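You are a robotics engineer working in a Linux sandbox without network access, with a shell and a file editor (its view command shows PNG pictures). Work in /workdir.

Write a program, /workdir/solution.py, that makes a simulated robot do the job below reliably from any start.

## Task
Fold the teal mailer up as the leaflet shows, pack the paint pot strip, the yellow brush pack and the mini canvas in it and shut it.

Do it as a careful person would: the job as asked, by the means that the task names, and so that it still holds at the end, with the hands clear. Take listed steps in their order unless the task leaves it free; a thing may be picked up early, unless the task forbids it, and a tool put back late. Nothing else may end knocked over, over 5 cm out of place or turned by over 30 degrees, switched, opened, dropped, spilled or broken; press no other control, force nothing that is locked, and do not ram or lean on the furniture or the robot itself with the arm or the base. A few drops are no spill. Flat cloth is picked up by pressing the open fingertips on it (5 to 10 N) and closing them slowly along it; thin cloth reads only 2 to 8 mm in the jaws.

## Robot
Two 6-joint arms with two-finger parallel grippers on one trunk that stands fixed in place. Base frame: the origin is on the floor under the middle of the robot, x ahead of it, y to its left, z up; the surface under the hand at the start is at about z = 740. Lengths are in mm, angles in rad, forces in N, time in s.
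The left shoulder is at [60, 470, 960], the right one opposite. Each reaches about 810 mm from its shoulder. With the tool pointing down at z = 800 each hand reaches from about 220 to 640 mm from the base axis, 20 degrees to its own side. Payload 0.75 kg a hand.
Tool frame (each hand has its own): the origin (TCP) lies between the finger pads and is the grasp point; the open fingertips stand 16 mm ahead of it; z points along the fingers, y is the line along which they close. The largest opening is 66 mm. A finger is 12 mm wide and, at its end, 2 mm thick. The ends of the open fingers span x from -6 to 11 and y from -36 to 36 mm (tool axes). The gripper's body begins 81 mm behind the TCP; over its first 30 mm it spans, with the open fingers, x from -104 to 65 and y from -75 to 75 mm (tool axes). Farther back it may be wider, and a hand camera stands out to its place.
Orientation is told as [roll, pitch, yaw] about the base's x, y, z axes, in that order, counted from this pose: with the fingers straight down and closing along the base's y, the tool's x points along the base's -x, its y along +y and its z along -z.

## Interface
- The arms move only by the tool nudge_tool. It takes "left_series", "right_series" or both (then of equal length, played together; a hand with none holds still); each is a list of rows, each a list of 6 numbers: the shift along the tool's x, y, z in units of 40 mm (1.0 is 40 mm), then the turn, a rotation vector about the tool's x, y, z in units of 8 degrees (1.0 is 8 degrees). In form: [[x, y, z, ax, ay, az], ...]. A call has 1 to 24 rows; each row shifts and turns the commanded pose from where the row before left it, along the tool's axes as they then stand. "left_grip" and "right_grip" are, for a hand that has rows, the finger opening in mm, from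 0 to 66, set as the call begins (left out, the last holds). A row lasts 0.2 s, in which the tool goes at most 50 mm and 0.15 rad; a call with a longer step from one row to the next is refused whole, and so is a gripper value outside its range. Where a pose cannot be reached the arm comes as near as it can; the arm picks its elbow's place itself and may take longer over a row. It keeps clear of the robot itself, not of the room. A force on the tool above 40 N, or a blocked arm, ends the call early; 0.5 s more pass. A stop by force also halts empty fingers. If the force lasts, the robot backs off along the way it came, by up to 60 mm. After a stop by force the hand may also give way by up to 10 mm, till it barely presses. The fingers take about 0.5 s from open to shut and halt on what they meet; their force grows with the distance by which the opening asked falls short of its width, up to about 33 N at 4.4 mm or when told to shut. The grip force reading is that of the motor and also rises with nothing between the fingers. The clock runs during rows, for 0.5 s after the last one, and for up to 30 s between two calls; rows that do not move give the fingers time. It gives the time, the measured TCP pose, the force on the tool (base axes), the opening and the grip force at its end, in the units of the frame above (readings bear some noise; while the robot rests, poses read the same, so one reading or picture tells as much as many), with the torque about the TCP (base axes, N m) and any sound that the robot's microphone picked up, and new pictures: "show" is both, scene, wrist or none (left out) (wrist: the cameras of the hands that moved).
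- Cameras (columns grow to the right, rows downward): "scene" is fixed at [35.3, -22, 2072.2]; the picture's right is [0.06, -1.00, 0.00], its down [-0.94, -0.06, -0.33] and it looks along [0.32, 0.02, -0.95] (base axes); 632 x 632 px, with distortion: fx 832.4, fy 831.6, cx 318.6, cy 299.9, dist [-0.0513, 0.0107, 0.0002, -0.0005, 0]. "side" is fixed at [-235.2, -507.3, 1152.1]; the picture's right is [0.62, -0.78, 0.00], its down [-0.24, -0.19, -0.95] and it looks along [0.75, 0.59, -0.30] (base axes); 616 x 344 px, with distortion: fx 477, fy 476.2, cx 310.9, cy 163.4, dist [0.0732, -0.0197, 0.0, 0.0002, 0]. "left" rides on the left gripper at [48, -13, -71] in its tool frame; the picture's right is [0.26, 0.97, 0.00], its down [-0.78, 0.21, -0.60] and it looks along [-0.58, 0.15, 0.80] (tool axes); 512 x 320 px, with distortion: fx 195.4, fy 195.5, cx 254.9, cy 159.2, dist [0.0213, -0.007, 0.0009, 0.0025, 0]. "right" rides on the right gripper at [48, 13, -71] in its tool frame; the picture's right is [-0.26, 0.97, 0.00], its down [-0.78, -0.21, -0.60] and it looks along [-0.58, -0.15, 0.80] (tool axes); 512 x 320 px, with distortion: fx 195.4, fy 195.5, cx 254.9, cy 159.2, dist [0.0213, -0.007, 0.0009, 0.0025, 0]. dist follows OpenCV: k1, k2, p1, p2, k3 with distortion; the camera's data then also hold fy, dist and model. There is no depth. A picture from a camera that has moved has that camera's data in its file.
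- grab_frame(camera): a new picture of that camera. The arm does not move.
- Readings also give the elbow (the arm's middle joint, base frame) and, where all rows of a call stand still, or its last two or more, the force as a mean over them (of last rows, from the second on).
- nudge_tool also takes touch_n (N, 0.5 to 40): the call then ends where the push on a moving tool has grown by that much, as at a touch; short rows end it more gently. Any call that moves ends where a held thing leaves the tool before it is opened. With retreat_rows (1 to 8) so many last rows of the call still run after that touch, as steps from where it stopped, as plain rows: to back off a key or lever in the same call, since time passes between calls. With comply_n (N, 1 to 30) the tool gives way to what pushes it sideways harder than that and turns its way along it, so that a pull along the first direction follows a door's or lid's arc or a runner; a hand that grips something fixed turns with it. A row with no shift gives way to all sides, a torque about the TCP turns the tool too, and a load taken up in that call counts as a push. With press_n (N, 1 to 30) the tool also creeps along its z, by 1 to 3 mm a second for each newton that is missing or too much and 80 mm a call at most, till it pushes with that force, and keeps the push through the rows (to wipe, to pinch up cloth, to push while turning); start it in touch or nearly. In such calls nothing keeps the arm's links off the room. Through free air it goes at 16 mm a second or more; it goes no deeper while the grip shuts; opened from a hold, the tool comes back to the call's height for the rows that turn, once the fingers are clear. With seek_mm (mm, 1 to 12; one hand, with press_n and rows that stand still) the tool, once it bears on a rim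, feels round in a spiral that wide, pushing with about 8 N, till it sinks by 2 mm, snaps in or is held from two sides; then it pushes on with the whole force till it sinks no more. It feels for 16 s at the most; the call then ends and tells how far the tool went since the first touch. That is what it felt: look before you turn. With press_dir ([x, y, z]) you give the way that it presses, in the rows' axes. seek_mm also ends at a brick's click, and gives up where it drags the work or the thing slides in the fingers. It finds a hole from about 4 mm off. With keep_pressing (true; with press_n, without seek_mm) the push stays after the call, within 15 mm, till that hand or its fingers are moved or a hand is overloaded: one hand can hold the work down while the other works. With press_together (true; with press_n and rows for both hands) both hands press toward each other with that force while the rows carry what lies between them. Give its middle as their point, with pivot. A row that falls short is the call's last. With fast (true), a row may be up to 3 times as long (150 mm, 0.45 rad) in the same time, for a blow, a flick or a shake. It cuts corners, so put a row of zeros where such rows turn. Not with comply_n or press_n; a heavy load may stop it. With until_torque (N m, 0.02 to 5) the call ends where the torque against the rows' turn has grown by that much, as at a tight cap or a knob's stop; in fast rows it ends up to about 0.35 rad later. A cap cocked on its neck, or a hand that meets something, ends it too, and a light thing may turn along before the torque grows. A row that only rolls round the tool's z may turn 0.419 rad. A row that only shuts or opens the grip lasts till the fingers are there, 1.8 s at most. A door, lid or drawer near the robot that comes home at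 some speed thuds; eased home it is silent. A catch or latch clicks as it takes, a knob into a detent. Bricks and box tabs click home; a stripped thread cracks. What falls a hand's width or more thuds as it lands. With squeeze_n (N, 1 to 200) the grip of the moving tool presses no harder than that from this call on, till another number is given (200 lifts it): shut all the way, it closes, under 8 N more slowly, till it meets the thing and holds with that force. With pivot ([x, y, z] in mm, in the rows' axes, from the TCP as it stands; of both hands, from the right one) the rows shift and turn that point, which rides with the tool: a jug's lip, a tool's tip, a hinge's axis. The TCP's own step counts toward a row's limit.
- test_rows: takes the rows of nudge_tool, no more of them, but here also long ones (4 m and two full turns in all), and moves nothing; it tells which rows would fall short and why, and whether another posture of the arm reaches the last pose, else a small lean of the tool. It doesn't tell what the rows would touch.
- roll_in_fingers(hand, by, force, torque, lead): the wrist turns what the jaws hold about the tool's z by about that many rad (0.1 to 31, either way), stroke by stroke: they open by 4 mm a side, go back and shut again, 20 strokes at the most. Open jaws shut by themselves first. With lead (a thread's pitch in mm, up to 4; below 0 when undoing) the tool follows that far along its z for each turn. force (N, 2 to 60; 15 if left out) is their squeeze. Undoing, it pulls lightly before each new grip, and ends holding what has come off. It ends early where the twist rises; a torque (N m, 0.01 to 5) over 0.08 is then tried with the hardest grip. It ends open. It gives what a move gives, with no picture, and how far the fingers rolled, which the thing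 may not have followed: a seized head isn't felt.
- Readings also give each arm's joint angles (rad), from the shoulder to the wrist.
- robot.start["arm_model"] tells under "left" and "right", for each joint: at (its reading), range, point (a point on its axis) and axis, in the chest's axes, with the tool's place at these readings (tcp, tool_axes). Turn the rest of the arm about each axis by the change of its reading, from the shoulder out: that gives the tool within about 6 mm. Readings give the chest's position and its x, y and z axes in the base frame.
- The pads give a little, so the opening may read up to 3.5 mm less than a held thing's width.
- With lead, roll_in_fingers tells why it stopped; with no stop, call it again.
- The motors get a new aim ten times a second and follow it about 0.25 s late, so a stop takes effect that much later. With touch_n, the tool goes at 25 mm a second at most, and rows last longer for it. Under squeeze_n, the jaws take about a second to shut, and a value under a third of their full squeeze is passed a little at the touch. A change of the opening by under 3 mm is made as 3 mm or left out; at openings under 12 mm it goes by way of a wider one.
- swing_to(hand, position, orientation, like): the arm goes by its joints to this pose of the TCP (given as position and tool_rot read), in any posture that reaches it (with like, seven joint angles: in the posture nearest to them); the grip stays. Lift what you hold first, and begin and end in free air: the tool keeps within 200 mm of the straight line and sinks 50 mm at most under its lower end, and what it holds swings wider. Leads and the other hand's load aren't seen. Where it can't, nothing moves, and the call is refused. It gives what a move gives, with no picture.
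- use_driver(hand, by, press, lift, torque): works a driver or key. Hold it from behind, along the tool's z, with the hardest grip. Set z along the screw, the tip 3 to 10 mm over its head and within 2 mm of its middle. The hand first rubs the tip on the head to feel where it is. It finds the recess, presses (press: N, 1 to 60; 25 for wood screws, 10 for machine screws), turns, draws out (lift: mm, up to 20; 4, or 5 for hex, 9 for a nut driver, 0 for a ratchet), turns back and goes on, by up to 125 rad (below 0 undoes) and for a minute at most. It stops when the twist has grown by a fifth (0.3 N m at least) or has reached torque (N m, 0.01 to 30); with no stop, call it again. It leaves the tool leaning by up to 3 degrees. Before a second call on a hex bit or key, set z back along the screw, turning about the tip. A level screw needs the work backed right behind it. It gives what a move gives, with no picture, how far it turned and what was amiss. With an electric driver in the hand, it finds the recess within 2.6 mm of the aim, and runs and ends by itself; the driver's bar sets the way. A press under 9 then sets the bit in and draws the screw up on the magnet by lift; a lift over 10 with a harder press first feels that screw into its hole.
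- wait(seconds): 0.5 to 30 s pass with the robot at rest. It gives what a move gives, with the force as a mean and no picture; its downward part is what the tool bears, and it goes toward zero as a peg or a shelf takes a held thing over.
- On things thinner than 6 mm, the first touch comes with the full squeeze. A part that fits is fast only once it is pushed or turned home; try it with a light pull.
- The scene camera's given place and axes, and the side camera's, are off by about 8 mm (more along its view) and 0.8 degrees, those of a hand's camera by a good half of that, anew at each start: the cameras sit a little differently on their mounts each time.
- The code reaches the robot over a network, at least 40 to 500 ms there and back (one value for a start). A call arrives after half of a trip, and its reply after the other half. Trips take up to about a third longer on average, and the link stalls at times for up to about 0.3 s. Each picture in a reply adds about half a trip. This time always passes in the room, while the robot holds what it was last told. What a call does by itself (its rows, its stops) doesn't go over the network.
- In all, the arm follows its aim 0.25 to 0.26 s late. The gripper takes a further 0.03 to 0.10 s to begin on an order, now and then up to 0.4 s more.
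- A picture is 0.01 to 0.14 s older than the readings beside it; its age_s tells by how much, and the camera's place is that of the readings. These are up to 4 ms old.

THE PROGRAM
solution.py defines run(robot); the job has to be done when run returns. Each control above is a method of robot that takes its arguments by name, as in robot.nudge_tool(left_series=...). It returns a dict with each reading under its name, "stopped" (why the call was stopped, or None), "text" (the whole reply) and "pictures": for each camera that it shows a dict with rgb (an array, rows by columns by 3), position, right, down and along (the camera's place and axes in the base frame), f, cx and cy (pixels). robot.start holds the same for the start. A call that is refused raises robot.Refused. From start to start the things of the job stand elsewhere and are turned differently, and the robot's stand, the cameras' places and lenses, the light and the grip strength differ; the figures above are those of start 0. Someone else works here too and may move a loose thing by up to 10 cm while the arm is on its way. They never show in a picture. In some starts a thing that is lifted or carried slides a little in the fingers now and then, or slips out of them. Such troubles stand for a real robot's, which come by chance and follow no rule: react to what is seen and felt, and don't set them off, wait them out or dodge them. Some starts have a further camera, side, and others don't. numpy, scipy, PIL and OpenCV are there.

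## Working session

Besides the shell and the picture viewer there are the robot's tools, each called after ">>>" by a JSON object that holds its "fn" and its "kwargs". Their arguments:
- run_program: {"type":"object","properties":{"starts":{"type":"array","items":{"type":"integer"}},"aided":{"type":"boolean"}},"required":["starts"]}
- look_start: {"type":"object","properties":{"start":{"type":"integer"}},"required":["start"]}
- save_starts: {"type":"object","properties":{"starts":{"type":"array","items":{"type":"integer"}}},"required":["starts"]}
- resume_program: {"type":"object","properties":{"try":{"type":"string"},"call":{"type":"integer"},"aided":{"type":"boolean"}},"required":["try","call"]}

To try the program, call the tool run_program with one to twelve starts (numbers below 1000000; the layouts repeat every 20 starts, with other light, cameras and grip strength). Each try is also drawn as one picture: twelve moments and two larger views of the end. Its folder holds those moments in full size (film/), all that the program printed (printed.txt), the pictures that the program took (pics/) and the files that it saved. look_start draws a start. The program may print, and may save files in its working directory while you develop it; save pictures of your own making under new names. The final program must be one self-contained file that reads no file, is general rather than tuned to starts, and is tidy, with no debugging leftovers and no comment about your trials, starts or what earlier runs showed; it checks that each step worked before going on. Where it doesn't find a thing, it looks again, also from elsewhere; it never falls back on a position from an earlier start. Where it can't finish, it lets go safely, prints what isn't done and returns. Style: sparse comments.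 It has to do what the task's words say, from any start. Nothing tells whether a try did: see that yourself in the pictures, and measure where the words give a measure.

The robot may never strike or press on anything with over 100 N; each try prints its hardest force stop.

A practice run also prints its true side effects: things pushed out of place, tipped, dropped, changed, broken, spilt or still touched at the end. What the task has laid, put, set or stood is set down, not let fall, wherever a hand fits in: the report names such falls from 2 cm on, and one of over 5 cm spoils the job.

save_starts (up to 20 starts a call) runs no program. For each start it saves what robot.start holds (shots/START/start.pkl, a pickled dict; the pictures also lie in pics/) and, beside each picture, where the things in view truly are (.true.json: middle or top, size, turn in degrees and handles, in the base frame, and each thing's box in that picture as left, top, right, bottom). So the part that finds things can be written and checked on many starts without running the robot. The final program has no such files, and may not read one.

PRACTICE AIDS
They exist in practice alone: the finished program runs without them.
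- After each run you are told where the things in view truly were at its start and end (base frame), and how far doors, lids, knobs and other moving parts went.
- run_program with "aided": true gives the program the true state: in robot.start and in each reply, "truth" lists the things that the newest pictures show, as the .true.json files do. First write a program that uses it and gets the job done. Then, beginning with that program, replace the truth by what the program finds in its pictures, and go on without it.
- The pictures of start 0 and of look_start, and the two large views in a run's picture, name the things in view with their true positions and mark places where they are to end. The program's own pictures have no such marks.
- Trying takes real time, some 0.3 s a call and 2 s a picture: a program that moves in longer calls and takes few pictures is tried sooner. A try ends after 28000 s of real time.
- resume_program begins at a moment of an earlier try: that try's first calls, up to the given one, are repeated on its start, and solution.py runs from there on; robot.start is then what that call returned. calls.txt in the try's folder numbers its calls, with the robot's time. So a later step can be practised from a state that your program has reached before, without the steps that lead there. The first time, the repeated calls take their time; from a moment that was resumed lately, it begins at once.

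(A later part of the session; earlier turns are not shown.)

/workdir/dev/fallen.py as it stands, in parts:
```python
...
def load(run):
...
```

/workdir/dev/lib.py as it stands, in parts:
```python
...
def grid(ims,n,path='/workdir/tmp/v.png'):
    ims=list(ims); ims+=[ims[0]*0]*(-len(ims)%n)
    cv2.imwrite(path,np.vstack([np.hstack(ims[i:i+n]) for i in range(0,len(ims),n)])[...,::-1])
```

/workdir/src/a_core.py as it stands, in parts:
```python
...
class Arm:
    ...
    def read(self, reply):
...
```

```bash
cd /workdir && cat src/b_3fallen.py src/f_pack.py
```

```text
SURE_FALLEN = {STRIP: 0.2, BRUSHES: 0.4, CANVAS: 0.45}
TRAY_RIM = np.array([(59, 95, 61), (59, -95, 61), (-59, -95, 61), (-59, 95, 61)])
CUBE = np.array(list(itertools.product((-0.5, 0.5), repeat=3)))


def bulk(name):
    """An item's size, whichever face it lies on."""
    length, width, height = SIZES[name]
    return vec(length, width, height) if name == CANVAS else vec(length, *[(width + height) / 2] * 2)


def colour_marks(name):
    """Blocks of an item that show a colour: the colour, the block's middle and size, and its weight."""
    pots = (('yellow', -39), ('red', -13), ('blue', 13)) if name == STRIP else ()
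    return [(name, np.zeros(3), bulk(name), 0.6 if pots else 1.0)] + \
        [(colour, vec(u, 0, 0), vec(18, 18, 18), 0.25) for colour, u in pots]


def lying(name, place):
    """Middle and axes of an item whose lower end rests on the level of its place."""
    x, y, yaw, slope, level = place
    R = rz(yaw) @ ry(slope)
    return vec(x, y, level + np.abs(R[2]) @ bulk(name) / 2), R


class ColourSpace:
    """The colours that several views show along their rays."""
    LEVEL, HALF, RES = TABLE + 20, 340, 2.0

    def __init__(self, views, middle, mailer):
        self.middle = middle
        weights = vec(*[1 / view.mm_per_pixel(middle) for view in views])
        self.views = [(view.c, self.maps_of(view, *mailer), weight)
                      for view, weight in zip(views, weights / weights.sum())]

    def maps_of(self, view, place, angles):
        """Shade and gloss spoil the colours, but an item still shows against the mailer.
        The walls and the fingers may hide it."""
        window = self.middle, self.HALF, self.RES, self.LEVEL
        maps = colour_maps(view, *window)
        card = np.nan_to_num(view.from_above(np.float32(silhouette(view, place, angles)), *window))
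        card = cv2.erode(card, np.ones((5, 5)))
        before_card = card * (1 - maps['teal']) * (1 - maps['dark'])
        maps[STRIP] = np.maximum(maps['white'], 0.35 * before_card)
        maps[BRUSHES] = np.maximum(maps['yellow'], 0.55 * before_card)
        maps[CANVAS] = (3 - maps['coloured']) / 2 * np.clip(maps['white'] + card, 0.3, 1)
        opening = np.zeros(card.shape, np.uint8)
        cv2.fillConvexPoly(opening, np.int32(self.pixels(view.c, on_table(place, TRAY_RIM))), 1)
        maps['in sight'] = np.where(maps['teal'] > 0.5, opening, maps['dark'] < 0.5)
        return maps

    def pixels(self, eye, points):
        spots = eye + (points - eye) * (self.LEVEL - eye[2]) / (points[..., 2:] - eye[2])
        return ((spots - self.middle)[..., 1::-1] + self.HALF) / self.RES

    def at(self, colour, points):
        flat = points.reshape(len(points), -1, 3)
        return sum(weight * np.nan_to_num(sample(maps[colour], self.pixels(eye, flat)))
                   for eye, maps, weight in self.views).reshape(points.shape[:-1])

    def covered(self, colour, corners):
        """Area of a block's silhouettes, and how much of it shows the colour."""
        total = np.zeros(2)
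        for eye, maps, weight in self.views:
            mask = np.zeros(maps[colour].shape, np.uint8)
            cv2.fillConvexPoly(mask, cv2.convexHull(np.int32(self.pixels(eye, corners) * 16)), 1, shift=4)
            mask &= maps['in sight']
            total += weight * cv2.countNonZero(mask) * self.RES ** 2 * vec(1, cv2.mean(maps[colour], mask)[0])
        return total

    def outlined(self, corners):
        """The share of a block's outlines that runs along sharp edges."""
        total = 0
        for eye, maps, weight in self.views:
            hull = cv2.convexHull(np.float32(self.pixels(eye, corners)))
            sides = np.roll(hull, -1, 0) - hull
            points = hull + sides * np.linspace(0.04, 0.96, 12)[:, None]
            across = sample(maps['x edge'], points) * sides[..., 0] - sample(maps['y edge'], points) * sides[..., 1]
            total += weight * np.nansum(np.abs(across)) / 12 / np.linalg.norm(sides, axis=2).sum()
        return total


def likely_places(space, name, reach, res=5, rim=18):
    """For each way that an item may rest, where it fits best."""
    n, marks = int(reach / res), colour_marks(name)
    cells = space.middle + res * np.mgrid[-n - rim:n + rim + 1, -n - rim:n + rim + 1, :25].transpose(1, 2, 3, 0)
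    showing = {colour: space.at(colour, cells) for colour, *_ in marks}
    filling = [middle + list(itertools.product(*[np.linspace(5 - s / 2, s / 2 - 5, int(s / 15) + 1) for s in size]))
               for _, middle, size, _ in marks]
    rests = itertools.product(range(0, 80, 12) if name == CANVAS else range(-36, 37, 12), (CARD, 20))
    for yaw, (slope, level) in itertools.product(range(0, 360, 8), rests):
        p, R = lying(name, (0, 0, yaw, slope, level))
        match = sum(weight / len(points) * showing[colour][i:i + 2 * n + 1, j:j + 2 * n + 1, k]
                    for (colour, _, _, weight), points in zip(marks, filling)
                    for i, j, k in np.int32(np.round((p + points @ R.T) / res)) + (rim, rim, 0))
        cell = np.unravel_index(match.argmax(), match.shape)
        yield vec(*(space.middle[:2] + (vec(*cell) - n) * res), yaw, slope, TABLE + level)


def find_fallen(views, name, near, reach, mailer):
    """Score and place of an item that may lie on any face or lean on something."""
    space, panels = ColourSpace(views, vec(*near[:2], TABLE), mailer), raised_panels(*mailer)
    spine = np.linspace(-1, 1, 25) * (SIZES[name][0] / 2 - 10)

    def cover(place):
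        p, R = lying(name, place)
        return sum(weight / size[0] / size[1] * space.covered(colour, p + (middle + CUBE * size) @ R.T)
                   for colour, middle, size, weight in colour_marks(name))

    def unrest(place):
        """Nothing reaches through a wall, what slopes leans on one, and lower is likelier."""
        p, R = lying(name, place)
        gap = panels.query(p + spine[:, None] * R[:, 0], distance_upper_bound=40)[0].min()
        return 50 * max(0, 9 - gap) + 0.3 * np.clip(gap - 14, 0, 20) * abs(place[3]) + abs(place[4] - TABLE - 1)

    def misfit(place, edges=0.0):
        p, R = lying(name, place)
        outline = edges and edges * space.outlined(p + CUBE * bulk(name) @ R.T)
        return cover(place) @ (SURE_FALLEN[name], -1) - outline + unrest(place) / 1000

    def improve(place, step, edges):
        return minimize(misfit, place, edges, method='Nelder-Mead',
                        options={'initial_simplex': place + np.eye(6, 5) * step, 'xatol': 0.5, 'fatol': 2e-3})

    sectors = itertools.groupby(likely_places(space, name, reach), lambda place: place[2] // 30)
    starts = sorted((min(places, key=misfit) for _, places in sectors), key=misfit)[:7]
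    place = min((improve(improve(start, 7, 0).x, 4, 0.5) for start in starts), key=lambda fit: fit.fun).x
    area, coloured = cover(place)
    place[3] *= abs(place[3]) > 10
    place[4] = place[4] if place[4] > TABLE + 9 else TABLE + CARD / 2
    return coloured / max(area, 0.6), place


BEDS = {STRIP: (24, CARD), BRUSHES: (-12, CARD), CANVAS: (5, CARD + 17)}
LOOKOUTS = [(300, 380, 0), (480, 380, 0), (380, 280, 90), (430, 300, -70)]
SIDE_SPOTS = {STRIP: 450, BRUSHES: 500, CANVAS: 320}


def item_outline(name, place):
    corners = np.array([(1, 1), (1, -1), (-1, -1), (-1, 1)]) * SIZES[name][:2] / 2
    return along_polygon(corners, 5)[0] @ rz(place[2])[:2, :2].T + place[:2]


def in_the_way(name, place):
    x, y = np.abs(item_outline(name, place)).T
    return np.any((y < 340) & (x < 680) | (y < 405) & (x > 330) & (x < 500))


def lean_in_tray(u):
    """The hand leans toward the robot so that its body clears the upright lid."""
    return np.interp(u, [-12, 5, 24], [-7, -16, -26])


def above(grasp):
    """The pose from which the hand's camera sees the whole of an item."""
    return grasp.backed(88).shifted(30 * grasp.R[:, 0])


class Packer(Folder):
    """Finds the items, puts them out of the way and later into the tray.

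    An upset item may lie on any face or lean on something. A lost one has yet to be seen at rest by a hand's camera.
    """

    def __init__(self, robot):
        super().__init__(robot)
        self.items, self.upset, self.lost = {}, set(), set()
        self.carried = None

    def tray_stands(self):
        return bool(self.angles['back wall'] > 45)

    def in_tray(self, place, margin=0):
        u, v, _ = self.local(vec(*place[:2], 0))
        return self.tray_stands() and bool(abs(u) < 62 + margin and abs(v) < 104 + margin)

    def well_packed(self, name, place):
        u, v = np.array([self.local(vec(*p, 0))[:2] for p in item_outline(name, place)]).T
        bedded = abs(place[3]) < (28 if name == CANVAS else 10) and abs(u.mean() - BEDS[name][0]) < 13
        return bedded and np.abs(v).max() < 85 and np.abs(u).max() < 52

    def locate(self, name):
        """An item's place, by the scene camera or else by those of the hands."""
        def trust(match):
            strayed = name in self.items and norm((match[1] - self.items[name])[:2]) > 250
            return match[0] / 2 if strayed and match[0] < SURE[name] else match[0]

        if name in self.upset:
            views = [self.look(camera) for camera in ('scene', 'left', 'right')]
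            score, place = find_fallen(views, name, self.items[name], 170, (self.place, self.angles))
            if score > SURE_FALLEN[name] / 2:
                return place
        areas = [((480, y), 300, TABLE) for y in (300, -300)]
        areas += [(self.place, 45, TABLE + BEDS[name][1])] * self.tray_stands()
        matches = []
        for lookout in [None] + LOOKOUTS:
            if lookout:
                x, y, spin = lookout
                poses = {arm: Pose((x, y * arm.side, 1000), hand(arm, spin=spin)) for arm in self.arms}
                self.move({arm: arm.route(poses[arm]) for arm in self.arms}, step=35, free=True)
            for camera in ('scene', 'left', 'right') if lookout else ('scene',):
                view = self.look(camera)
                matches += [find_item(view, name, *area) for area in areas]
            best = max(matches, key=trust)
            if best[0] > SURE[name]:
                break
        if trust(best) < SURE[name] / 2:
            self.upset.add(name)
            raise Failed('the %s is not to be seen' % name)
        return best[1]

    def travel(self, arm, pose, **args):
        """Once the lid stands, a longer way leads along a lane at the hand's own side of the tray."""
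        def in_lane(pose):
            return pose.shifted(rz(self.place[2])[:, 1] * arm.side * max(0, 300 - arm.side * self.local(pose.p)[1]))

        nearby = norm(pose.p - arm.goal.p) < 80 and norm(logm(arm.goal.R.T @ pose.R)) < 0.6
        lane = [in_lane(arm.goal), in_lane(pose)] if self.tray_stands() and not nearby else []
        return self.reach({arm: arm.route(*lane, pose)}, tolerance=2.5, **args)

    def grasp_at(self, name, place, axes):
        x, y, yaw, slope, level = place
        length, width, _ = SIZES[name]
        R = rz(yaw) @ ry(np.clip(slope, -30, 30)) @ axes
        height = abs(cos_sin(slope)[1]) * length / 2 + 5 + 6 * abs(R[2, 0]) + abs(R[2, 1]) * width / 2
        return Pose((x, y, level + height), R)

    def crowding(self, opening):
        """A function that tells how deep a hand would reach into the raised panels."""
        panels = raised_panels(self.place, self.angles)
        middles, radii = map(np.array, zip(*hand_balls(opening)))
        return lambda pose: max(0, np.max(radii - panels.query(pose.p + middles @ pose.R.T)[0]))

    def plan_grasp(self, arm, name, place):
        """Tool axes in the item's frame: as upright as the reach allows, the hand clear of mailer and leaflet."""
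        crowding, options = self.crowding(SIZES[name][1] + 13), []
        for flip, along, across in itertools.product((0, 180), range(-36, 37, 4), range(-33, 34, 3)):
            axes = rz(flip) @ tool(along, across)
            grasp = self.grasp_at(name, place, axes)
            farthest = max((grasp.p + grasp.R @ p)[0] for p in ((-106, 0, -116), (0, 75, -97), (0, -75, -97)))
            cost = abs(along) + 4 * abs(across) + 0.3 * max(0, farthest - 600) + 3 * grasp.R[1, 0] * -arm.side
            cost += 8 * max(crowding(grasp), crowding(above(grasp)))
            options.append((cost, len(options), axes, along, grasp))
        for _, _, axes, along, grasp in sorted(options):
            if arm.reaches(grasp) and arm.reaches(above(grasp)):
                return axes, along
        raise Failed('the %s is out of reach' % name)

    def spot(self, arm, name, place, reach, least=0.25, overview=()):
        """Looks for an item near a place with the hand's camera, from two sides if it is upset."""
        view, home, score = self.look(arm.name), arm.goal, 0
        if name in self.upset:
            self.move({arm: home.shifted((-50, 0, 10))}, free=True, hold=2)
            views = [view, self.look(arm.name), *overview]
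            score, seen = find_fallen(views, name, place, reach, (self.place, self.angles))
            self.move({arm: home}, free=True)
        if score > SURE_FALLEN[name]:
            score, flat = find_item(view, name, seen, 9, seen[4])
            seen = flat if score > SURE[name] and not seen[3] else seen
        else:
            score, seen = find_item(view, name, place, reach, place[4])
            if score < least:
                self.upset ^= {name}
                self.lost.add(name)
                raise Failed('the %s is not where it was' % name)
        flips = round((seen[2] - place[2]) / 180)
        seen[2:4] = seen[2] - 180 * flips, seen[3] * (-1) ** flips
        self.items[name] = seen
        self.lost.discard(name)
        return seen

    def approach(self, name):
        """Brings a hand just over an item. Returns the arm, the grasp and its lean along the item."""
        overview = [self.look('scene')] if name in self.upset else []
        place = self.locate(name)
        bedded = self.in_tray(place) and not place[3]
        arm = self.left if (name == STRIP if bedded else place[1] > self.place[1]) else self.right
        width, height = SIZES[name][1:]
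        for _ in range(4):
            axes, along = self.plan_grasp(arm, name, place)
            self.travel(arm, above(self.grasp_at(name, place, axes)), grip={arm: 66})
            before, place = place, self.spot(arm, name, place, 132, overview=overview)
            if norm(place - before) > 20:
                continue
            grasp = self.grasp_at(name, place, axes)
            opening = min(66, width + 22) if self.in_tray(place, 60) else 66
            self.reach({arm: grasp.backed(height + 12)}, grip={arm: opening})
            before, place = place, place if name in self.upset else self.spot(arm, name, place, 132, least=0.12)
            if norm(place - before) < 12:
                return arm, grasp, along
            self.move({arm: above(grasp)}, free=True)
        raise Failed('the %s does not lie still' % name)

    def take(self, arm, name, grasp, along):
        """Picks an item up and returns how it sits in the fingers."""
        place = self.items[name]
        self.move({arm: arm.goal}, grip={arm: min(66, SIZES[name][1] + (13 if self.in_tray(place, 60) else 20))})
        self.move({arm: grasp}, step=6)
        if arm.pose().p[2] > grasp.p[2] + 5:
            raise Failed('the fingers do not get down around the %s' % name)
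        self.move({arm: arm.goal}, grip={arm: 0}, squeeze_n=12 if name == CANVAS else 20, hold=6)
        self.check_held(arm, name)
        seat, self.carried = self.seat_in_fingers(arm, name, along), (arm, name)
        self.lost.add(name)
        self.move({arm: grasp.backed(90 if self.in_tray(place, 130) else 34)}, step=12, free=True, loosely=0)
        self.check_held(arm, name)
        return seat

    def check_held(self, arm, name):
        if not 11 < arm.width < SIZES[name][1] + 4:
            raise Failed('the %s is not between the fingers' % name)

    def seat_in_fingers(self, arm, name, along):
        """The print along the top of a held item as the hand's camera sees it, a column for each mm."""
        view, now = self.look(arm.name), arm.pose()
        x, y = np.meshgrid(np.arange(-50.0, 66), np.arange(-5.0, 6))
        top = np.dstack([x, y, np.full_like(x, SIZES[name][2] - 5 - 6 * abs(cos_sin(along)[1]))])
        band = np.nan_to_num(sample(view.rgb, view.project(now.p + top @ tool(along) @ now.R.T)))
        return np.clip(np.gradient(cv2.GaussianBlur(colour_features(band), (0, 0), 1), axis=1), -0.1, 0.1)

    def let_go(self):
        """What is still carried is first lowered till it stands."""
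        if self.carried:
            (arm, name), self.carried = self.carried, None
            self.items[name][:2] = arm.pose().p[:2]
            self.upset.add(name)
            with suppress(Failed, self.robot.Refused):
                while arm.width > 11 and TABLE + 7 < arm.pose().p[2] < arm.goal.p[2] + 4:
                    self.move({arm: arm.goal.shifted(-6 * UP)}, step=6)
        super().let_go()

    def set_down(self, arm, name, pose):
        self.move({arm: [pose.backed(8), pose.pushing(-3 * UP)]}, step=7, hold=2, loosely=0)
        self.move({arm: arm.pose()}, grip={arm: min(66, SIZES[name][1] + 11)}, squeeze_n=200, hold=3)
        self.carried, self.items[name][:2] = None, pose.p[:2]
        self.move({arm: pose.backed(75)}, step=12, free=True)
        self.move({arm: above(pose)}, grip={arm: 66}, free=True, hold=2)

    def put_aside(self, name):
        """Moves an item to a free spot beside the room that the folding needs."""
        arm, grasp, along = self.approach(name)
        self.take(arm, name, grasp, along)
        others = np.concatenate([item_outline(other, place) for other, place in self.items.items() if other != name])
        spots = [vec(x, y * arm.side, yaw, 0, TABLE)
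                 for y in (450, 500) for x in range(290, 620, 15) for yaw in (0, 180)]
        for spot in sorted(spots, key=lambda p: abs(p[0] - SIDE_SPOTS[name]) + 3 * abs(p[1])):
            pose = self.grasp_at(name, spot, tool(along))
            gap = np.linalg.norm(item_outline(name, spot)[:, None] - others, axis=2).min()
            if gap > 32 and not in_the_way(name, spot) and arm.reaches(pose) and arm.reaches(above(pose)):
                break
        else:
            raise Failed('there is no room for the %s' % name)
        self.travel(arm, pose.shifted(30 * UP), step=18, loosely=0)
        self.check_held(arm, name)
        self.set_down(arm, name, pose)
        self.spot(arm, name, spot, 60)

    def lay_in_tray(self, arm, name, along, seat):
        u, level = BEDS[name]
        spin = -90 * arm.side
        bed = vec(*on_table(self.place, vec(u, 0, 0))[:2], self.place[2] + spin, 0, TABLE + level)
        pose = self.grasp_at(name, bed, rz(-spin) @ tool(lean_in_tray(u), 0, spin) @ DOWN @ tool(along))
        self.travel(arm, pose.backed(95), step=18, loosely=0)
        self.check_held(arm, name)
        match = cv2.matchTemplate(self.seat_in_fingers(arm, name, along), seat[:, 20:-20], cv2.TM_CCOEFF_NORMED)
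        slid = match.argmax() - 20
        if match.max() > 0.45 and abs(slid) > 5:
            pose = pose.shifted(-slid * (pose.R @ tool(along).T)[:, 0])
        self.reach({arm: pose.backed(70)}, loosely=0)
        self.set_down(arm, name, pose)
        self.spot(arm, name, bed, 60, least=0.2)

    def pack(self, name):
        """An item that has slipped into its bed is left there."""
        arm, grasp, along = self.approach(name)
        if self.well_packed(name, self.items[name]):
            self.move({arm: grasp.backed(90)}, free=True)
        else:
            self.lay_in_tray(arm, name, along, self.take(arm, name, grasp, along))
        if not self.well_packed(name, self.items[name]):
            self.upset.add(name)
        self.travel(arm, self.ready(arm))
```

```bash
cd /workdir && cat src/h_job.py src/b_2items.py dev/fallen.py dev/drop.py; dev/sum2 090_start49 090_start53 090_start54 | grep -E "==|canvas|mc|HALT|FINISH|STOP"; grep STOP runs/090_start55/lines.txt
```

```text
class Job(Closer):
    def __init__(self, robot):
        super().__init__(robot)
        self.done = []

    def steps(self):
        """Each step: what it achieves, how it is done, and how to tell that it has worked."""
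        a = self.angles
        for name in SIZES:
            yield ('making room at the ' + name, partial(self.put_aside, name),
                   lambda name=name: name not in self.lost and not in_the_way(name, self.items[name]))
        yield 'placing the blank', partial(self.slide, BLANK_PLACE), lambda: not self.astray(BLANK_PLACE, 18, 5)
        yield 'raising the wing', self.at_place(BLANK_PLACE, self.raise_wing), lambda: a['left lid wing'] > 28
        yield 'the back wall', self.at_place(BLANK_PLACE, self.fold_back_wall), lambda: a['back wall'] > 79
        yield 'placing the blank again', partial(self.slide, BOX_PLACE), lambda: not self.astray(BOX_PLACE, 14, 4)
        yield 'creasing the front wall', self.at_place(BOX_PLACE, self.crease_front_wall), lambda: a['front wall'] > 15
        yield 'the front wall', self.at_place(BOX_PLACE, self.fold_front_wall), lambda: a['front wall'] > 79
        for arm in (self.right, self.left):
            yield ('the %s ears' % arm.name, partial(self.fold_ears, arm),
                   lambda arm=arm: min(a[arm.name + ' front ear'], a[arm.name + ' back ear']) >= EAR_IN)
        for arm in self.arms:
            yield 'the %s side wall' % arm.name, partial(self.fold_side_wall, arm), partial(self.wall_locked, arm)
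        for name in SIZES:
            yield ('packing the ' + name, partial(self.pack, name),
                   lambda name=name: name not in self.lost and self.well_packed(name, self.items[name]))
        yield 'the tuck flap', self.crease_tuck_flap, lambda: a['tuck flap'] > 48
        for arm in self.arms:
            yield ('the %s wing of the lid' % arm.name, partial(self.crease_wing, arm),
                   lambda arm=arm: a[arm.name + ' lid wing'] > 80)
        yield 'lowering the lid', self.lower_lid, lambda: a['lid'] > 42
        yield 'shutting the lid', self.shut_lid, lambda: a['lid'] > 85.5

    def at_place(self, place, action):
        """The action, unless the blank has first to be slid back to its place."""
        return lambda: self.slide(place) if self.astray(place, 32, 12) else action()

    def wall_locked(self, arm):
        if self.angles[arm.name + ' outer wall'] < 80:
            return False
        held = {**wall_angles(arm.name, WALL_STATES[-1]), arm.name + ' front ear': 90, arm.name + ' back ear': 90}
        if arm is self.right:
            held.update({'front wall': 90, 'back wall': 90})
        self.angles.update(held)
        self.loose -= set(held)
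        return True

    def attempt(self, what, action):
        try:
            action()
        except (Failed, self.robot.Refused) as trouble:
            print('Trouble with %s: %s' % (what, trouble))
            self.let_go()
        self.survey()

    def achieve(self, what, action, worked):
        tries = 0
        while not worked():
            if tries == 8:
                raise Failed('%s did not work' % what)
            self.attempt(what, action)
            tries += 1
        self.done.append(what)
        self.moving.clear()

    def work(self):
        self.calibrate()
        self.items = {name: self.locate(name) for name in SIZES}
        for step in self.steps():
            self.achieve(*step)


def run(robot):
    job = Job(robot)
    try:
        job.work()
    except (Failed, robot.Refused) as trouble:
        job.let_go()
        print('Gave up: %s. Not done: %s.' % (trouble, ', '.join(s[0] for s in job.steps() if s[0] not in job.done)))


STRIP, BRUSHES, CANVAS = 'paint pot strip', 'yellow brush pack', 'mini canvas'
SIZES = {STRIP: (154, 24, 19), BRUSHES: (155, 28, 16), CANVAS: (76, 51, 16)}
SURE = {STRIP: 0.4, BRUSHES: 0.33, CANVAS: 0.5}


def ramp(x, low, high):
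    return np.clip((x - low) / (high - low), 0, 1)


def table_around(features, overall, res):
    """The table's colour from spot to spot, grown outward from where it is like the overall one."""
    table = overall
    for _ in range(3):
        bare = np.float32(np.all(np.abs(features - table) < (0.28, 0.14, 0.6), 2))[..., None]
        small = cv2.resize(np.dstack([features * bare, bare]), None, fx=res / 15, fy=res / 15,
                           interpolation=cv2.INTER_AREA)
        small = cv2.resize(cv2.GaussianBlur(small, (0, 0), 4), bare.shape[:2])
        table = (small[..., :3] + 0.01 * overall) / (small[..., 3:] + 0.01)
    return table


def colour_maps(view, middle, half, res, z):
    """How white, yellow, red, blue or bare each spot on the level z looks, judged against the table around it."""
    features = colour_features(np.nan_to_num(view.from_above(view.rgb, middle, half, res, z)))
    green_over_blue = features[..., 0] + features[..., 1]
    warm, green, light = (features - table_around(features, view.table, res)).transpose(2, 0, 1)
    lit, dim = ramp(light, -1.1, -0.7), ramp(light, -1.7, -1.3)
    teal = ramp(np.minimum(green - 0.3, green_over_blue + 0.2), 0, 0.2)
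    maps = {'white': lit * ramp(-warm, 0.1, 0.25) * ramp(warm, -1.0, -0.7) * (1 - teal),
            'yellow': lit * ramp(warm + 0.3 * np.minimum(light + 0.2, 0), 0.2, 0.5) * ramp(green, -0.45, -0.3),
            'red': dim * ramp(-green, 0.25, 0.5), 'blue': dim * ramp(-green_over_blue, 0, 0.15) * ramp(-warm, 0.6, 0.9)}
    maps['yellow'] -= cv2.morphologyEx(maps['yellow'], cv2.MORPH_OPEN, np.ones((int(24 / res) * 2 + 1,) * 2))
    maps['not yellow'] = (1 - maps['yellow']) * (features[..., 2] > np.log(10.1))
    maps['bare'] = np.maximum(teal, lit * (1 - ramp(np.abs(warm), 0.1, 0.25)))
    maps['coloured'] = 1 + 2 * np.max([teal, 1 - dim, ramp(warm + 0.35 * np.minimum(light, 0), 0.05, 0.3)], 0)
    maps['teal'], maps['dark'] = teal, 1 - dim
    maps['x edge'], maps['y edge'] = sharp_edges(view, middle, half, res, z)
    return {name: np.float32(m) for name, m in maps.items()}


def sharp_edges(view, middle, half, res, z):
    """The gradient of the blue channel, scaled to about 1 on the crest of any sharp edge."""
    blue = view.from_above(np.log(view.rgb[..., 2] + 10), middle, half, res, z)
    blur = max(res * 0.7, view.mm_per_pixel(middle) * 0.5)
    fine = cv2.GaussianBlur(blue, (0, 0), blur / res)
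    rise = np.nan_to_num(np.gradient(fine)) * (blur + view.mm_per_pixel(middle)) / res
    crest = cv2.dilate(np.hypot(*rise), np.ones((int(4 / res) * 2 + 1,) * 2))
    return rise / np.maximum(crest, 0.06)


def item_pattern(name, yaw, res, side, packed):
    """Weights for the colour maps. The item's flank, which shows as a band toward side, counts for nothing."""
    length, width, _ = SIZES[name]
    n = int((length / 2 + 22) / res)
    x, y = np.mgrid[-n:n + 1, -n:n + 1] * res
    c, s = cos_sin(yaw)

    def beyond(shift):
        u, v = (x - shift[0]) * c + (y - shift[1]) * s, (y - shift[1]) * c - (x - shift[0]) * s
        if name == STRIP:
            return np.hypot(np.minimum(np.abs(u % 26 - 13), 13) + np.maximum(np.abs(u) - 78, 0), v) - 12
        return np.maximum(np.abs(u) - length / 2, np.abs(v) - width / 2)

    within = lambda d: ramp(-d, -res / 2, res / 2)
    top, whole = beyond((0, 0)), np.min([beyond(side * k) for k in (0, 0.5, 1)], 0)
    inside, around = within(top), within(whole - 7) - within(whole)
    if name == CANVAS:
        rim, core = np.gradient(inside), within(top + 3)
        rim /= np.hypot(*rim).sum() / 2
        return {'x edge': rim[0], 'y edge': rim[1],
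                'coloured': packed * 0.25 * around / around.sum() - core / core.sum()}
    if name == STRIP:
        pot = lambda u: within(np.hypot(x - u * c, y - u * s) - 7)
        pattern = {'white': inside - sum(pot(u) for u in (-39, -13, 13, 39, 65)) - around, 'bare': -inside / 2,
                   'yellow': 1.5 * pot(-39), 'red': 3 * pot(-13), 'blue': 3 * pot(13)}
    else:
        pattern = {'yellow': inside - around, 'bare': around / 4 - inside, 'not yellow': -inside / 5}
    total = sum(np.maximum(p, 0).sum() for p in pattern.values())
    return {colour: p / total for colour, p in pattern.items()}


def match_item(view, name, middle, reach, res, yaws, level):
    length, _, height = SIZES[name]
    n = int(reach / res)
    maps = colour_maps(view, middle, (n + int((length / 2 + 22) / res)) * res, res, level + height)
    side = (view.c[:2] - middle[:2]) * height / (view.c[2] - level)
    best = -9, None
    for yaw in yaws:
        match = sum(cv2.matchTemplate(maps[colour], np.float32(weights), cv2.TM_CCORR)
                    for colour, weights in item_pattern(name, yaw, res, side, level > TABLE).items())
        i, j = np.unravel_index(match.argmax(), match.shape)
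        if match[i, j] > best[0]:
            best = match[i, j], vec(middle[0] + (i - n) * res, middle[1] + (j - n) * res, yaw, 0, level)
    return best


def find_item(view, name, middle, reach, level=TABLE):
    """Score and place (x, y, yaw, slope, level) of the best match for an item that lies flat, face up."""
    yaws = np.arange(0, 360 if name == STRIP else 180, 5)
    _, place = match_item(view, name, vec(*middle[:2]), reach, 3.0, yaws, level)
    return match_item(view, name, place[:2], 9, 1.0, place[2] + np.arange(-5, 5.1, 1), level)
exec(open('/workdir/dev/lib.py').read())
import base64, zlib
def load(run):
    L=pickle.load(open(f'/workdir/runs/{run}/log.pkl','rb'))
    f=glob.glob(f'/workdir/runs/{run}/state_*.txt')[0]
    d=pickle.loads(zlib.decompress(base64.b64decode(open(f).read().split("'")[1])))
    j=Job.__new__(Job)
    for h in ('left','right'):
        a=Arm.__new__(Arm); a.__dict__.update(d[h]); setattr(j,h,a)
    j.arms=j.left,j.right
    return L,j
def view(j,e):
    for a in j.arms: x=e[a.name]; a.q,a.width,a.cal=x['q'],x['w'],x['cal']
    j.scene_fix=e['scene_fix']; j.place=e['place']; j.angles=e['angles']
    (n,p),=e['pictures'].items()
    return j.view_of(n,{**p,'rgb':cv2.imdecode(p['rgb'],1)})
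def true(L,k,name):
    for e in L[k::-1]:
        for t in e['truth'] or []:
            if t['name']==name:
                f=L[k]['fix']; return np.r_[rz(f[2])[:2,:2]@t['centre'][:2]+f[:2],t['centre'][2]],t['yaw']+f[2],t['tilt']
def draw(v,name,place):
    p,R=lying(name,place); im=np.clip(v.rgb,0,255).astype(np.uint8).copy()
    c=v.project(p)
    cv2.polylines(im,[cv2.convexHull(np.int32(v.project(p+(CUBE*bulk(name))@R.T)))],True,(255,0,255),1)
    s=int(np.clip(100*v.lens['f']/max(v.depth(p),50),40,150))
    return cv2.resize(cv2.getRectSubPix(im,(2*s,2*s),(float(c[0]),float(c[1]))),(200,200))
NAMES={'pps':STRIP,'ybp':BRUSHES,'mc':CANVAS}
def cases(run):
    L,j=load(run); idx={e['n']:k for k,e in enumerate(L)}; earlier=[]
    for l in open(f'/workdir/runs/{run}/lines.txt'):
        w=l.split()
        if len(w)<3 or w[1] not in('spot','locate'): continue
        k=idx[int(w[0])]; name=NAMES[w[2]]
        if w[1]=='spot':
            ks=[i for i in range(k-3,k+1) if L[i]['pictures'] and L[i]['where'][-1]=='spot']
            if len(ks)!=2 or ks[1]-ks[0]!=2 or ks[1]==k: continue
            if 'lay_in_tray' in sum([e['where'] for e in L[ks[0]-3:ks[0]]],[]) or 'set_down' in L[ks[0]-1]['where']: earlier=[]
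            ks=ks+earlier; earlier=ks if '-k' in sys.argv else earlier
        else:
            ks=[k-2,k-1,k]; earlier=[k-2]
            if w[-1]!='3': continue
        yield w[0],w[1],name,[view(j,L[i]) for i in ks],true(L,max(ks),name),(L[k]['place'],L[k]['angles'])
import os
ONLY=os.environ.get('ONLY'); exec(os.environ.get('X',''))
def one(run):
    out=[]; seen=0
    for n,kind,name,vs,t,mailer in cases(run):
        if ONLY and name!=NAMES[ONLY] or kind=='locate' and '-l' not in sys.argv: continue
        t0=time.time(); sc,p=find_fallen(vs,name,t[0]+((40,-60,0) if kind=='locate' else (8,-8,0)),170 if kind=='locate' else 132,mailer)
        c,R=lying(name,p); e=rz(-t[1])@(c-t[0]); dy=int((p[2]-t[1]+90)%180-90)
        bad=norm(e*(0.7,1,0.6))>(7 if kind=='spot' else 20) or abs(dy)>(7 if kind=='spot' else 20)
        out.append((bad,'%s %s %s %s %.2f err %s %d slope %d/%d lev %d %.1fs'%(run[-2:],n,kind+str(len(vs)),name[:6],sc,np.round(e).astype(int),dy,p[3],t[2],p[4]-740,time.time()-t0),[draw(v,name,p) for v in vs[:2]],kind,name,sc,np.abs(np.r_[e,dy])))
    return out
if __name__=='__main__':
    from multiprocessing import Pool
    every='-a' in sys.argv
    R=sum(Pool(2).map(one,[a for a in sys.argv[1:] if a[0]!='-']),[])
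    for r in R:
        if r[0] or every: print('!' if r[0] else ' ',r[1])
    for kind in('locate','spot'):
        for name in SIZES:
            X=[r for r in R if r[3:5]==(kind,name)]
            if X: print(kind,name,len(X),'bad',sum(r[0] for r in X),'median',np.median([r[6] for r in X],0),'mean',np.mean([r[6] for r in X],0),'good scores',np.sort([round(r[5]*100) for r in X if not r[0]])[:5])
    ims=sum([r[2] for r in R if r[0] or every],[])[:50]
    if ims: grid(ims,10)
MAX_TRIES = 30
import random
_travel, _lay, _achieve = Dbg.travel, Dbg.lay_in_tray, Dbg.achieve
DROPS = 3
def fall(s, arm, name, pose, v):
    s.move({arm: pose}, step=14, grip={arm: min(66, SIZES[name][1] + 8)}, hold=3)
    s.move({arm: pose.backed(45)}, step=14)
    s.move({arm: arm.goal}, grip={arm: 0}, hold=2)
    s.snap('scene', 'left', 'right')
    p = s.item(name); t = s.T[name]
    s.say('DROP', ab(name), int(v), 'lies', np.round(s.local(vec(*p[:2], 0))[:2]), 'yaw', int((p[2] - s.place[2]) % 180 - 90), 'z', t['centre'][2] - 740, 'tilt', t['tilt'], '' if name in s.fresh else 'stale')
    raise Failed('test drop')
def travel(s, arm, pose, **args):
    s.count = getattr(s, 'count', {})
    if s.carried and s.tray_stands():
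        name = s.carried[1]; k = s.count[name] = s.count.get(name, 0) + 1
        if k <= DROPS:
            rnd = random.Random(int(s.left.cal[0] * 1e6) + sum(s.count.values()))
            v = rnd.choice([rnd.uniform(10, 130), rnd.uniform(10, 130), 0, rnd.uniform(130, 230)])
            out = rz(s.place[2])[:, 1] * arm.side
            _travel(s, arm, pose.shifted(out * (v + 30 * (v > 0))), **args)
            fall(s, arm, name, pose.shifted(out * (v - 10 * (v > 0))), v)
    return _travel(s, arm, pose, **args)
def achieve(s, what, action, worked):
    last = None; tries = 0
    while not worked():
        now = dict(getattr(s, 'count', {}))
        tries = tries + 1 if now == last or max([0] + [c for n, c in now.items() if n in what]) > DROPS else 0; last = now
        if tries == 5: raise Failed('%s did not work' % what)
        s.attempt(what, action)
    s.done.append(what); s.moving.clear()
Dbg.travel, Dbg.achieve = travel, achieve
def quiet(*a): pass
_print = print
def print(*a):
    if not str(a[0]).startswith('Trouble'): _print(*a)
== 090_start49
598 locate mc [321 -449 0 0 740] err [-0 -2] 0 z0 tilt 0 sc 0.84 5
 600 spot mc [320 -450 0 0 740] err [1 -1] 0 z0 tilt 0 sc 0.84
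 604 spot mc [321 -450 0 0 740] err [-0 -1] 0 z0 tilt 0 sc 0.84
617 DROP mc 23 lies [-19 -51] yaw 0 z 27.0 tilt 0 
632 locate mc [409 -25 360 -0 771] err [-14 11] -89 z12 tilt 0 sc 0.90 3
 638 spot mc [399 -39 270 -0 760] err [0 1] 0 z1 tilt 0 sc 0.99
 644 spot mc [399 -37 270 -0 761] err [-1 1] 0 z2 tilt 0 sc 0.98
657 DROP mc 92 lies [-17 -193] yaw 2 z 8.0 tilt 180 
672 locate mc [439 18 87 0 765] err [198 -45] -4 z24 tilt 180 sc 0.72 3
 678 spot mc [429 50 89 -0 741] err [229 -36] -2 z1 tilt 180 sc 0.60
 683 spot mc [446 54 60 0 741] err [234 -53] -31 z1 tilt 180 sc 0.58
 688 spot mc [443 37 142 -19 741] err [216 -50] 50 z13 tilt 180 sc 0.68
 694 spot mc [428 56 88 0 741] err [236 -35] -3 z1 tilt 180 sc 0.52
 694 TROUBLE the mini canvas does not lie still
829 FINISHED
== 090_start53
622 locate mc [321 -452 0 0 740] err [2 1] 0 z0 tilt 0 sc 0.83 5
 625 spot mc [321 -452 0 0 740] err [2 1] 0 z0 tilt 0 sc 0.83
 627 spot mc [320 -452 0 0 740] err [3 1] 0 z0 tilt 0 sc 0.83
641 DROP mc 0 lies [-26 4] yaw 0 z 23.0 tilt 32 
656 locate mc [386 5 87 0 768] err [3 -3] 0 z12 tilt 32 sc 0.93 3
 661 spot mc [391 4 86 0 756] err [3 2] 0 z1 tilt 32 sc 0.95
 667 TROUBLE the fingers do not get down around the mini canvas
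682 locate mc [393 23 267 0 764] err [2 -3] 1 z9 tilt 31 sc 0.94 3
 690 spot mc [399 23 266 -0 756] err [2 3] 0 z0 tilt 31 sc 0.95
 696 TROUBLE the fingers do not get down around the mini canvas
711 locate mc [402 40 87 -0 764] err [3 -3] 0 z9 tilt 30 sc 0.93 3
 718 spot mc [406 39 85 0 757] err [4 1] 0 z1 tilt 30 sc 0.94
735 DROP mc 194 lies [-21 -8] yaw 1 z 24.0 tilt 36 
750 locate mc [407 30 272 0 765] err [2 -4] 4 z9 tilt 36 sc 0.96 3
 755 spot mc [410 33 268 0 766] err [-0 -1] 0 z10 tilt 36 sc 0.92
 764 TROUBLE the mini canvas is not between the fingers
779 locate mc [413 24 275 0 767] err [2 -5] 5 z11 tilt 36 sc 0.95 3
 784 spot mc [416 25 270 0 766] err [1 -3] 0 z10 tilt 36 sc 0.93
 792 TROUBLE the mini canvas is not between the fingers
807 locate mc [419 18 92 -0 767] err [2 -3] 0 z11 tilt 35 sc 0.95 3
 815 spot mc [424 18 92 0 756] err [2 2] 0 z0 tilt 35 sc 0.94
 818 TROUBLE the fingers do not get down around the mini canvas
833 locate mc [417 19 94 -0 769] err [1 -6] 2 z12 tilt 33 sc 0.95 3
 839 spot mc [425 20 92 0 754] err [1 1] 0 z-1 tilt 33 sc 0.95
 845 TROUBLE the mini canvas is not between the fingers
860 locate mc [419 23 360 77 741] err [-2 0] 87 z11 tilt 89 sc 0.80 3
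 869 spot mc [418 30 364 93 741] err [-9 -1] -88 z10 tilt 89 sc 0.68
 872 TROUBLE the fingers do not get down around the mini canvas
883 HALT pk the mini canvas did not work
== 090_start54
 653 locate mc [318 -451 1 0 740] err [-2 -1] 0 z0 tilt 0 sc 0.78 1
 656 spot mc [317 -451 0 0 740] err [-1 -1] 0 z0 tilt 0 sc 0.78
 661 spot mc [317 -451 0 0 740] err [-1 -1] 0 z0 tilt 0 sc 0.78
674 DROP mc 85 lies [-25 -114] yaw 0 z 128.0 tilt 16 stale
689 locate mc [421 14 264 0 764] err [-111 27] -5 z-95 tilt 16 sc 0.62 (stale) 3
 694 spot mc [425 -17 267 0 752] err [-81 31] -2 z-108 tilt 16 sc 0.54 (stale)
 699 spot mc [465 64 266 0 741] err [-162 70] -3 z-118 tilt 16 sc 0.56 (stale)
 708 spot mc [437 10 354 0 863] err [-108 43] 84 z2 tilt 16 sc 0.78 (stale)
 715 spot mc [348 15 360 -34 917] err [-112 -46] -89 z76 tilt 16 sc 0.79 (stale)
 715 TROUBLE the mini canvas does not lie still
730 locate mc [392 119 84 -0 766] err [-216 -3] -5 z-94 tilt 16 sc 0.61 (stale) 3
 736 spot mc [434 176 86 0 741] err [-274 39] -3 z-118 tilt 16 sc 0.62 (stale)
 736 TROUBLE the mini canvas is out of reach
751 locate mc [391 120 83 0 764] err [-218 -4] -6 z-96 tilt 16 sc 0.64 (stale) 3
 758 spot mc [419 165 59 -0 741] err [-263 23] -30 z-118 tilt 16 sc 0.49 (stale)
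 758 TROUBLE the mini canvas is out of reach
774 locate mc [392 120 82 0 764] err [-218 -4] -7 z-96 tilt 16 sc 0.64 (stale) 3
 781 spot mc [435 176 84 0 741] err [-274 39] -5 z-118 tilt 16 sc 0.64 (stale)
 781 TROUBLE the mini canvas is out of reach
796 locate mc [391 120 263 0 766] err [-218 -4] -6 z-94 tilt 16 sc 0.64 (stale) 3
 801 spot mc [435 177 265 -0 741] err [-275 40] -4 z-118 tilt 16 sc 0.63 (stale)
 801 TROUBLE the mini canvas is out of reach
812 HALT pk the mini canvas did not work
323 STOP ['fold_side_wall', 'seat_wall'] stopped in row 4 (right hand): the force on the tool passed its limit at 40 N (the reading
```

```bash
cd /workdir && ls runs/090_start49 | head -20; ls runs/090_start49/pics | tail -5; cat dev/lib.py; cat > tmp/x.py <<'E'
exec(open('/workdir/dev/fallen.py').read().split("if __name__")[0])
ims=[]
for run,ns in (('090_start49',(670,671,672)),('090_start54',(687,688,689))):
    L,j=load(run); idx={e['n']:k for k,e in enumerate(L)}
    for n in ns:
        e=L[idx[n]]
        for c,p in e['pictures'].items():
            im=cv2.imdecode(p['rgb'],1)
            if c=='scene': im=im[150:430,100:548]
            ims.append(cv2.resize(im,(512,320)))
grid(ims,3)
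E
python3 tmp/x.py
```

```text
calls.txt
film
film.png
lines.txt
log.pkl
pics
printed.txt
solution.py
state_120.txt
state_166.txt
state_179.txt
state_206.txt
state_242.txt
state_279.txt
state_316.txt
state_351.txt
state_384.txt
state_417.txt
state_43.txt
state_452.txt
872_scene.png
873_left.json
873_left.png
874_right.json
874_right.png
import pickle, json, glob, sys, time
for f in sorted(glob.glob('/workdir/src/[a-h]_*.py')): exec(compile(open(f).read(), f, 'exec'))
np.set_printoptions(precision=1, suppress=True, linewidth=200)
def start(s): return pickle.load(open(f'/workdir/shots/{s}/start.pkl','rb'))
def truth(s,cam='scene'):
    t=json.load(open(f'/workdir/shots/{s}/pics/000_{cam}.true.json')); t=t if isinstance(t,list) else t.get('things',t)
    return {e['name']:e for e in t}
def rawview(p): return View(p,p['position'],camera_axes(p))
def grid(ims,n,path='/workdir/tmp/v.png'):
    ims=list(ims); ims+=[ims[0]*0]*(-len(ims)%n)
    cv2.imwrite(path,np.vstack([np.hstack(ims[i:i+n]) for i in range(0,len(ims),n)])[...,::-1])
```

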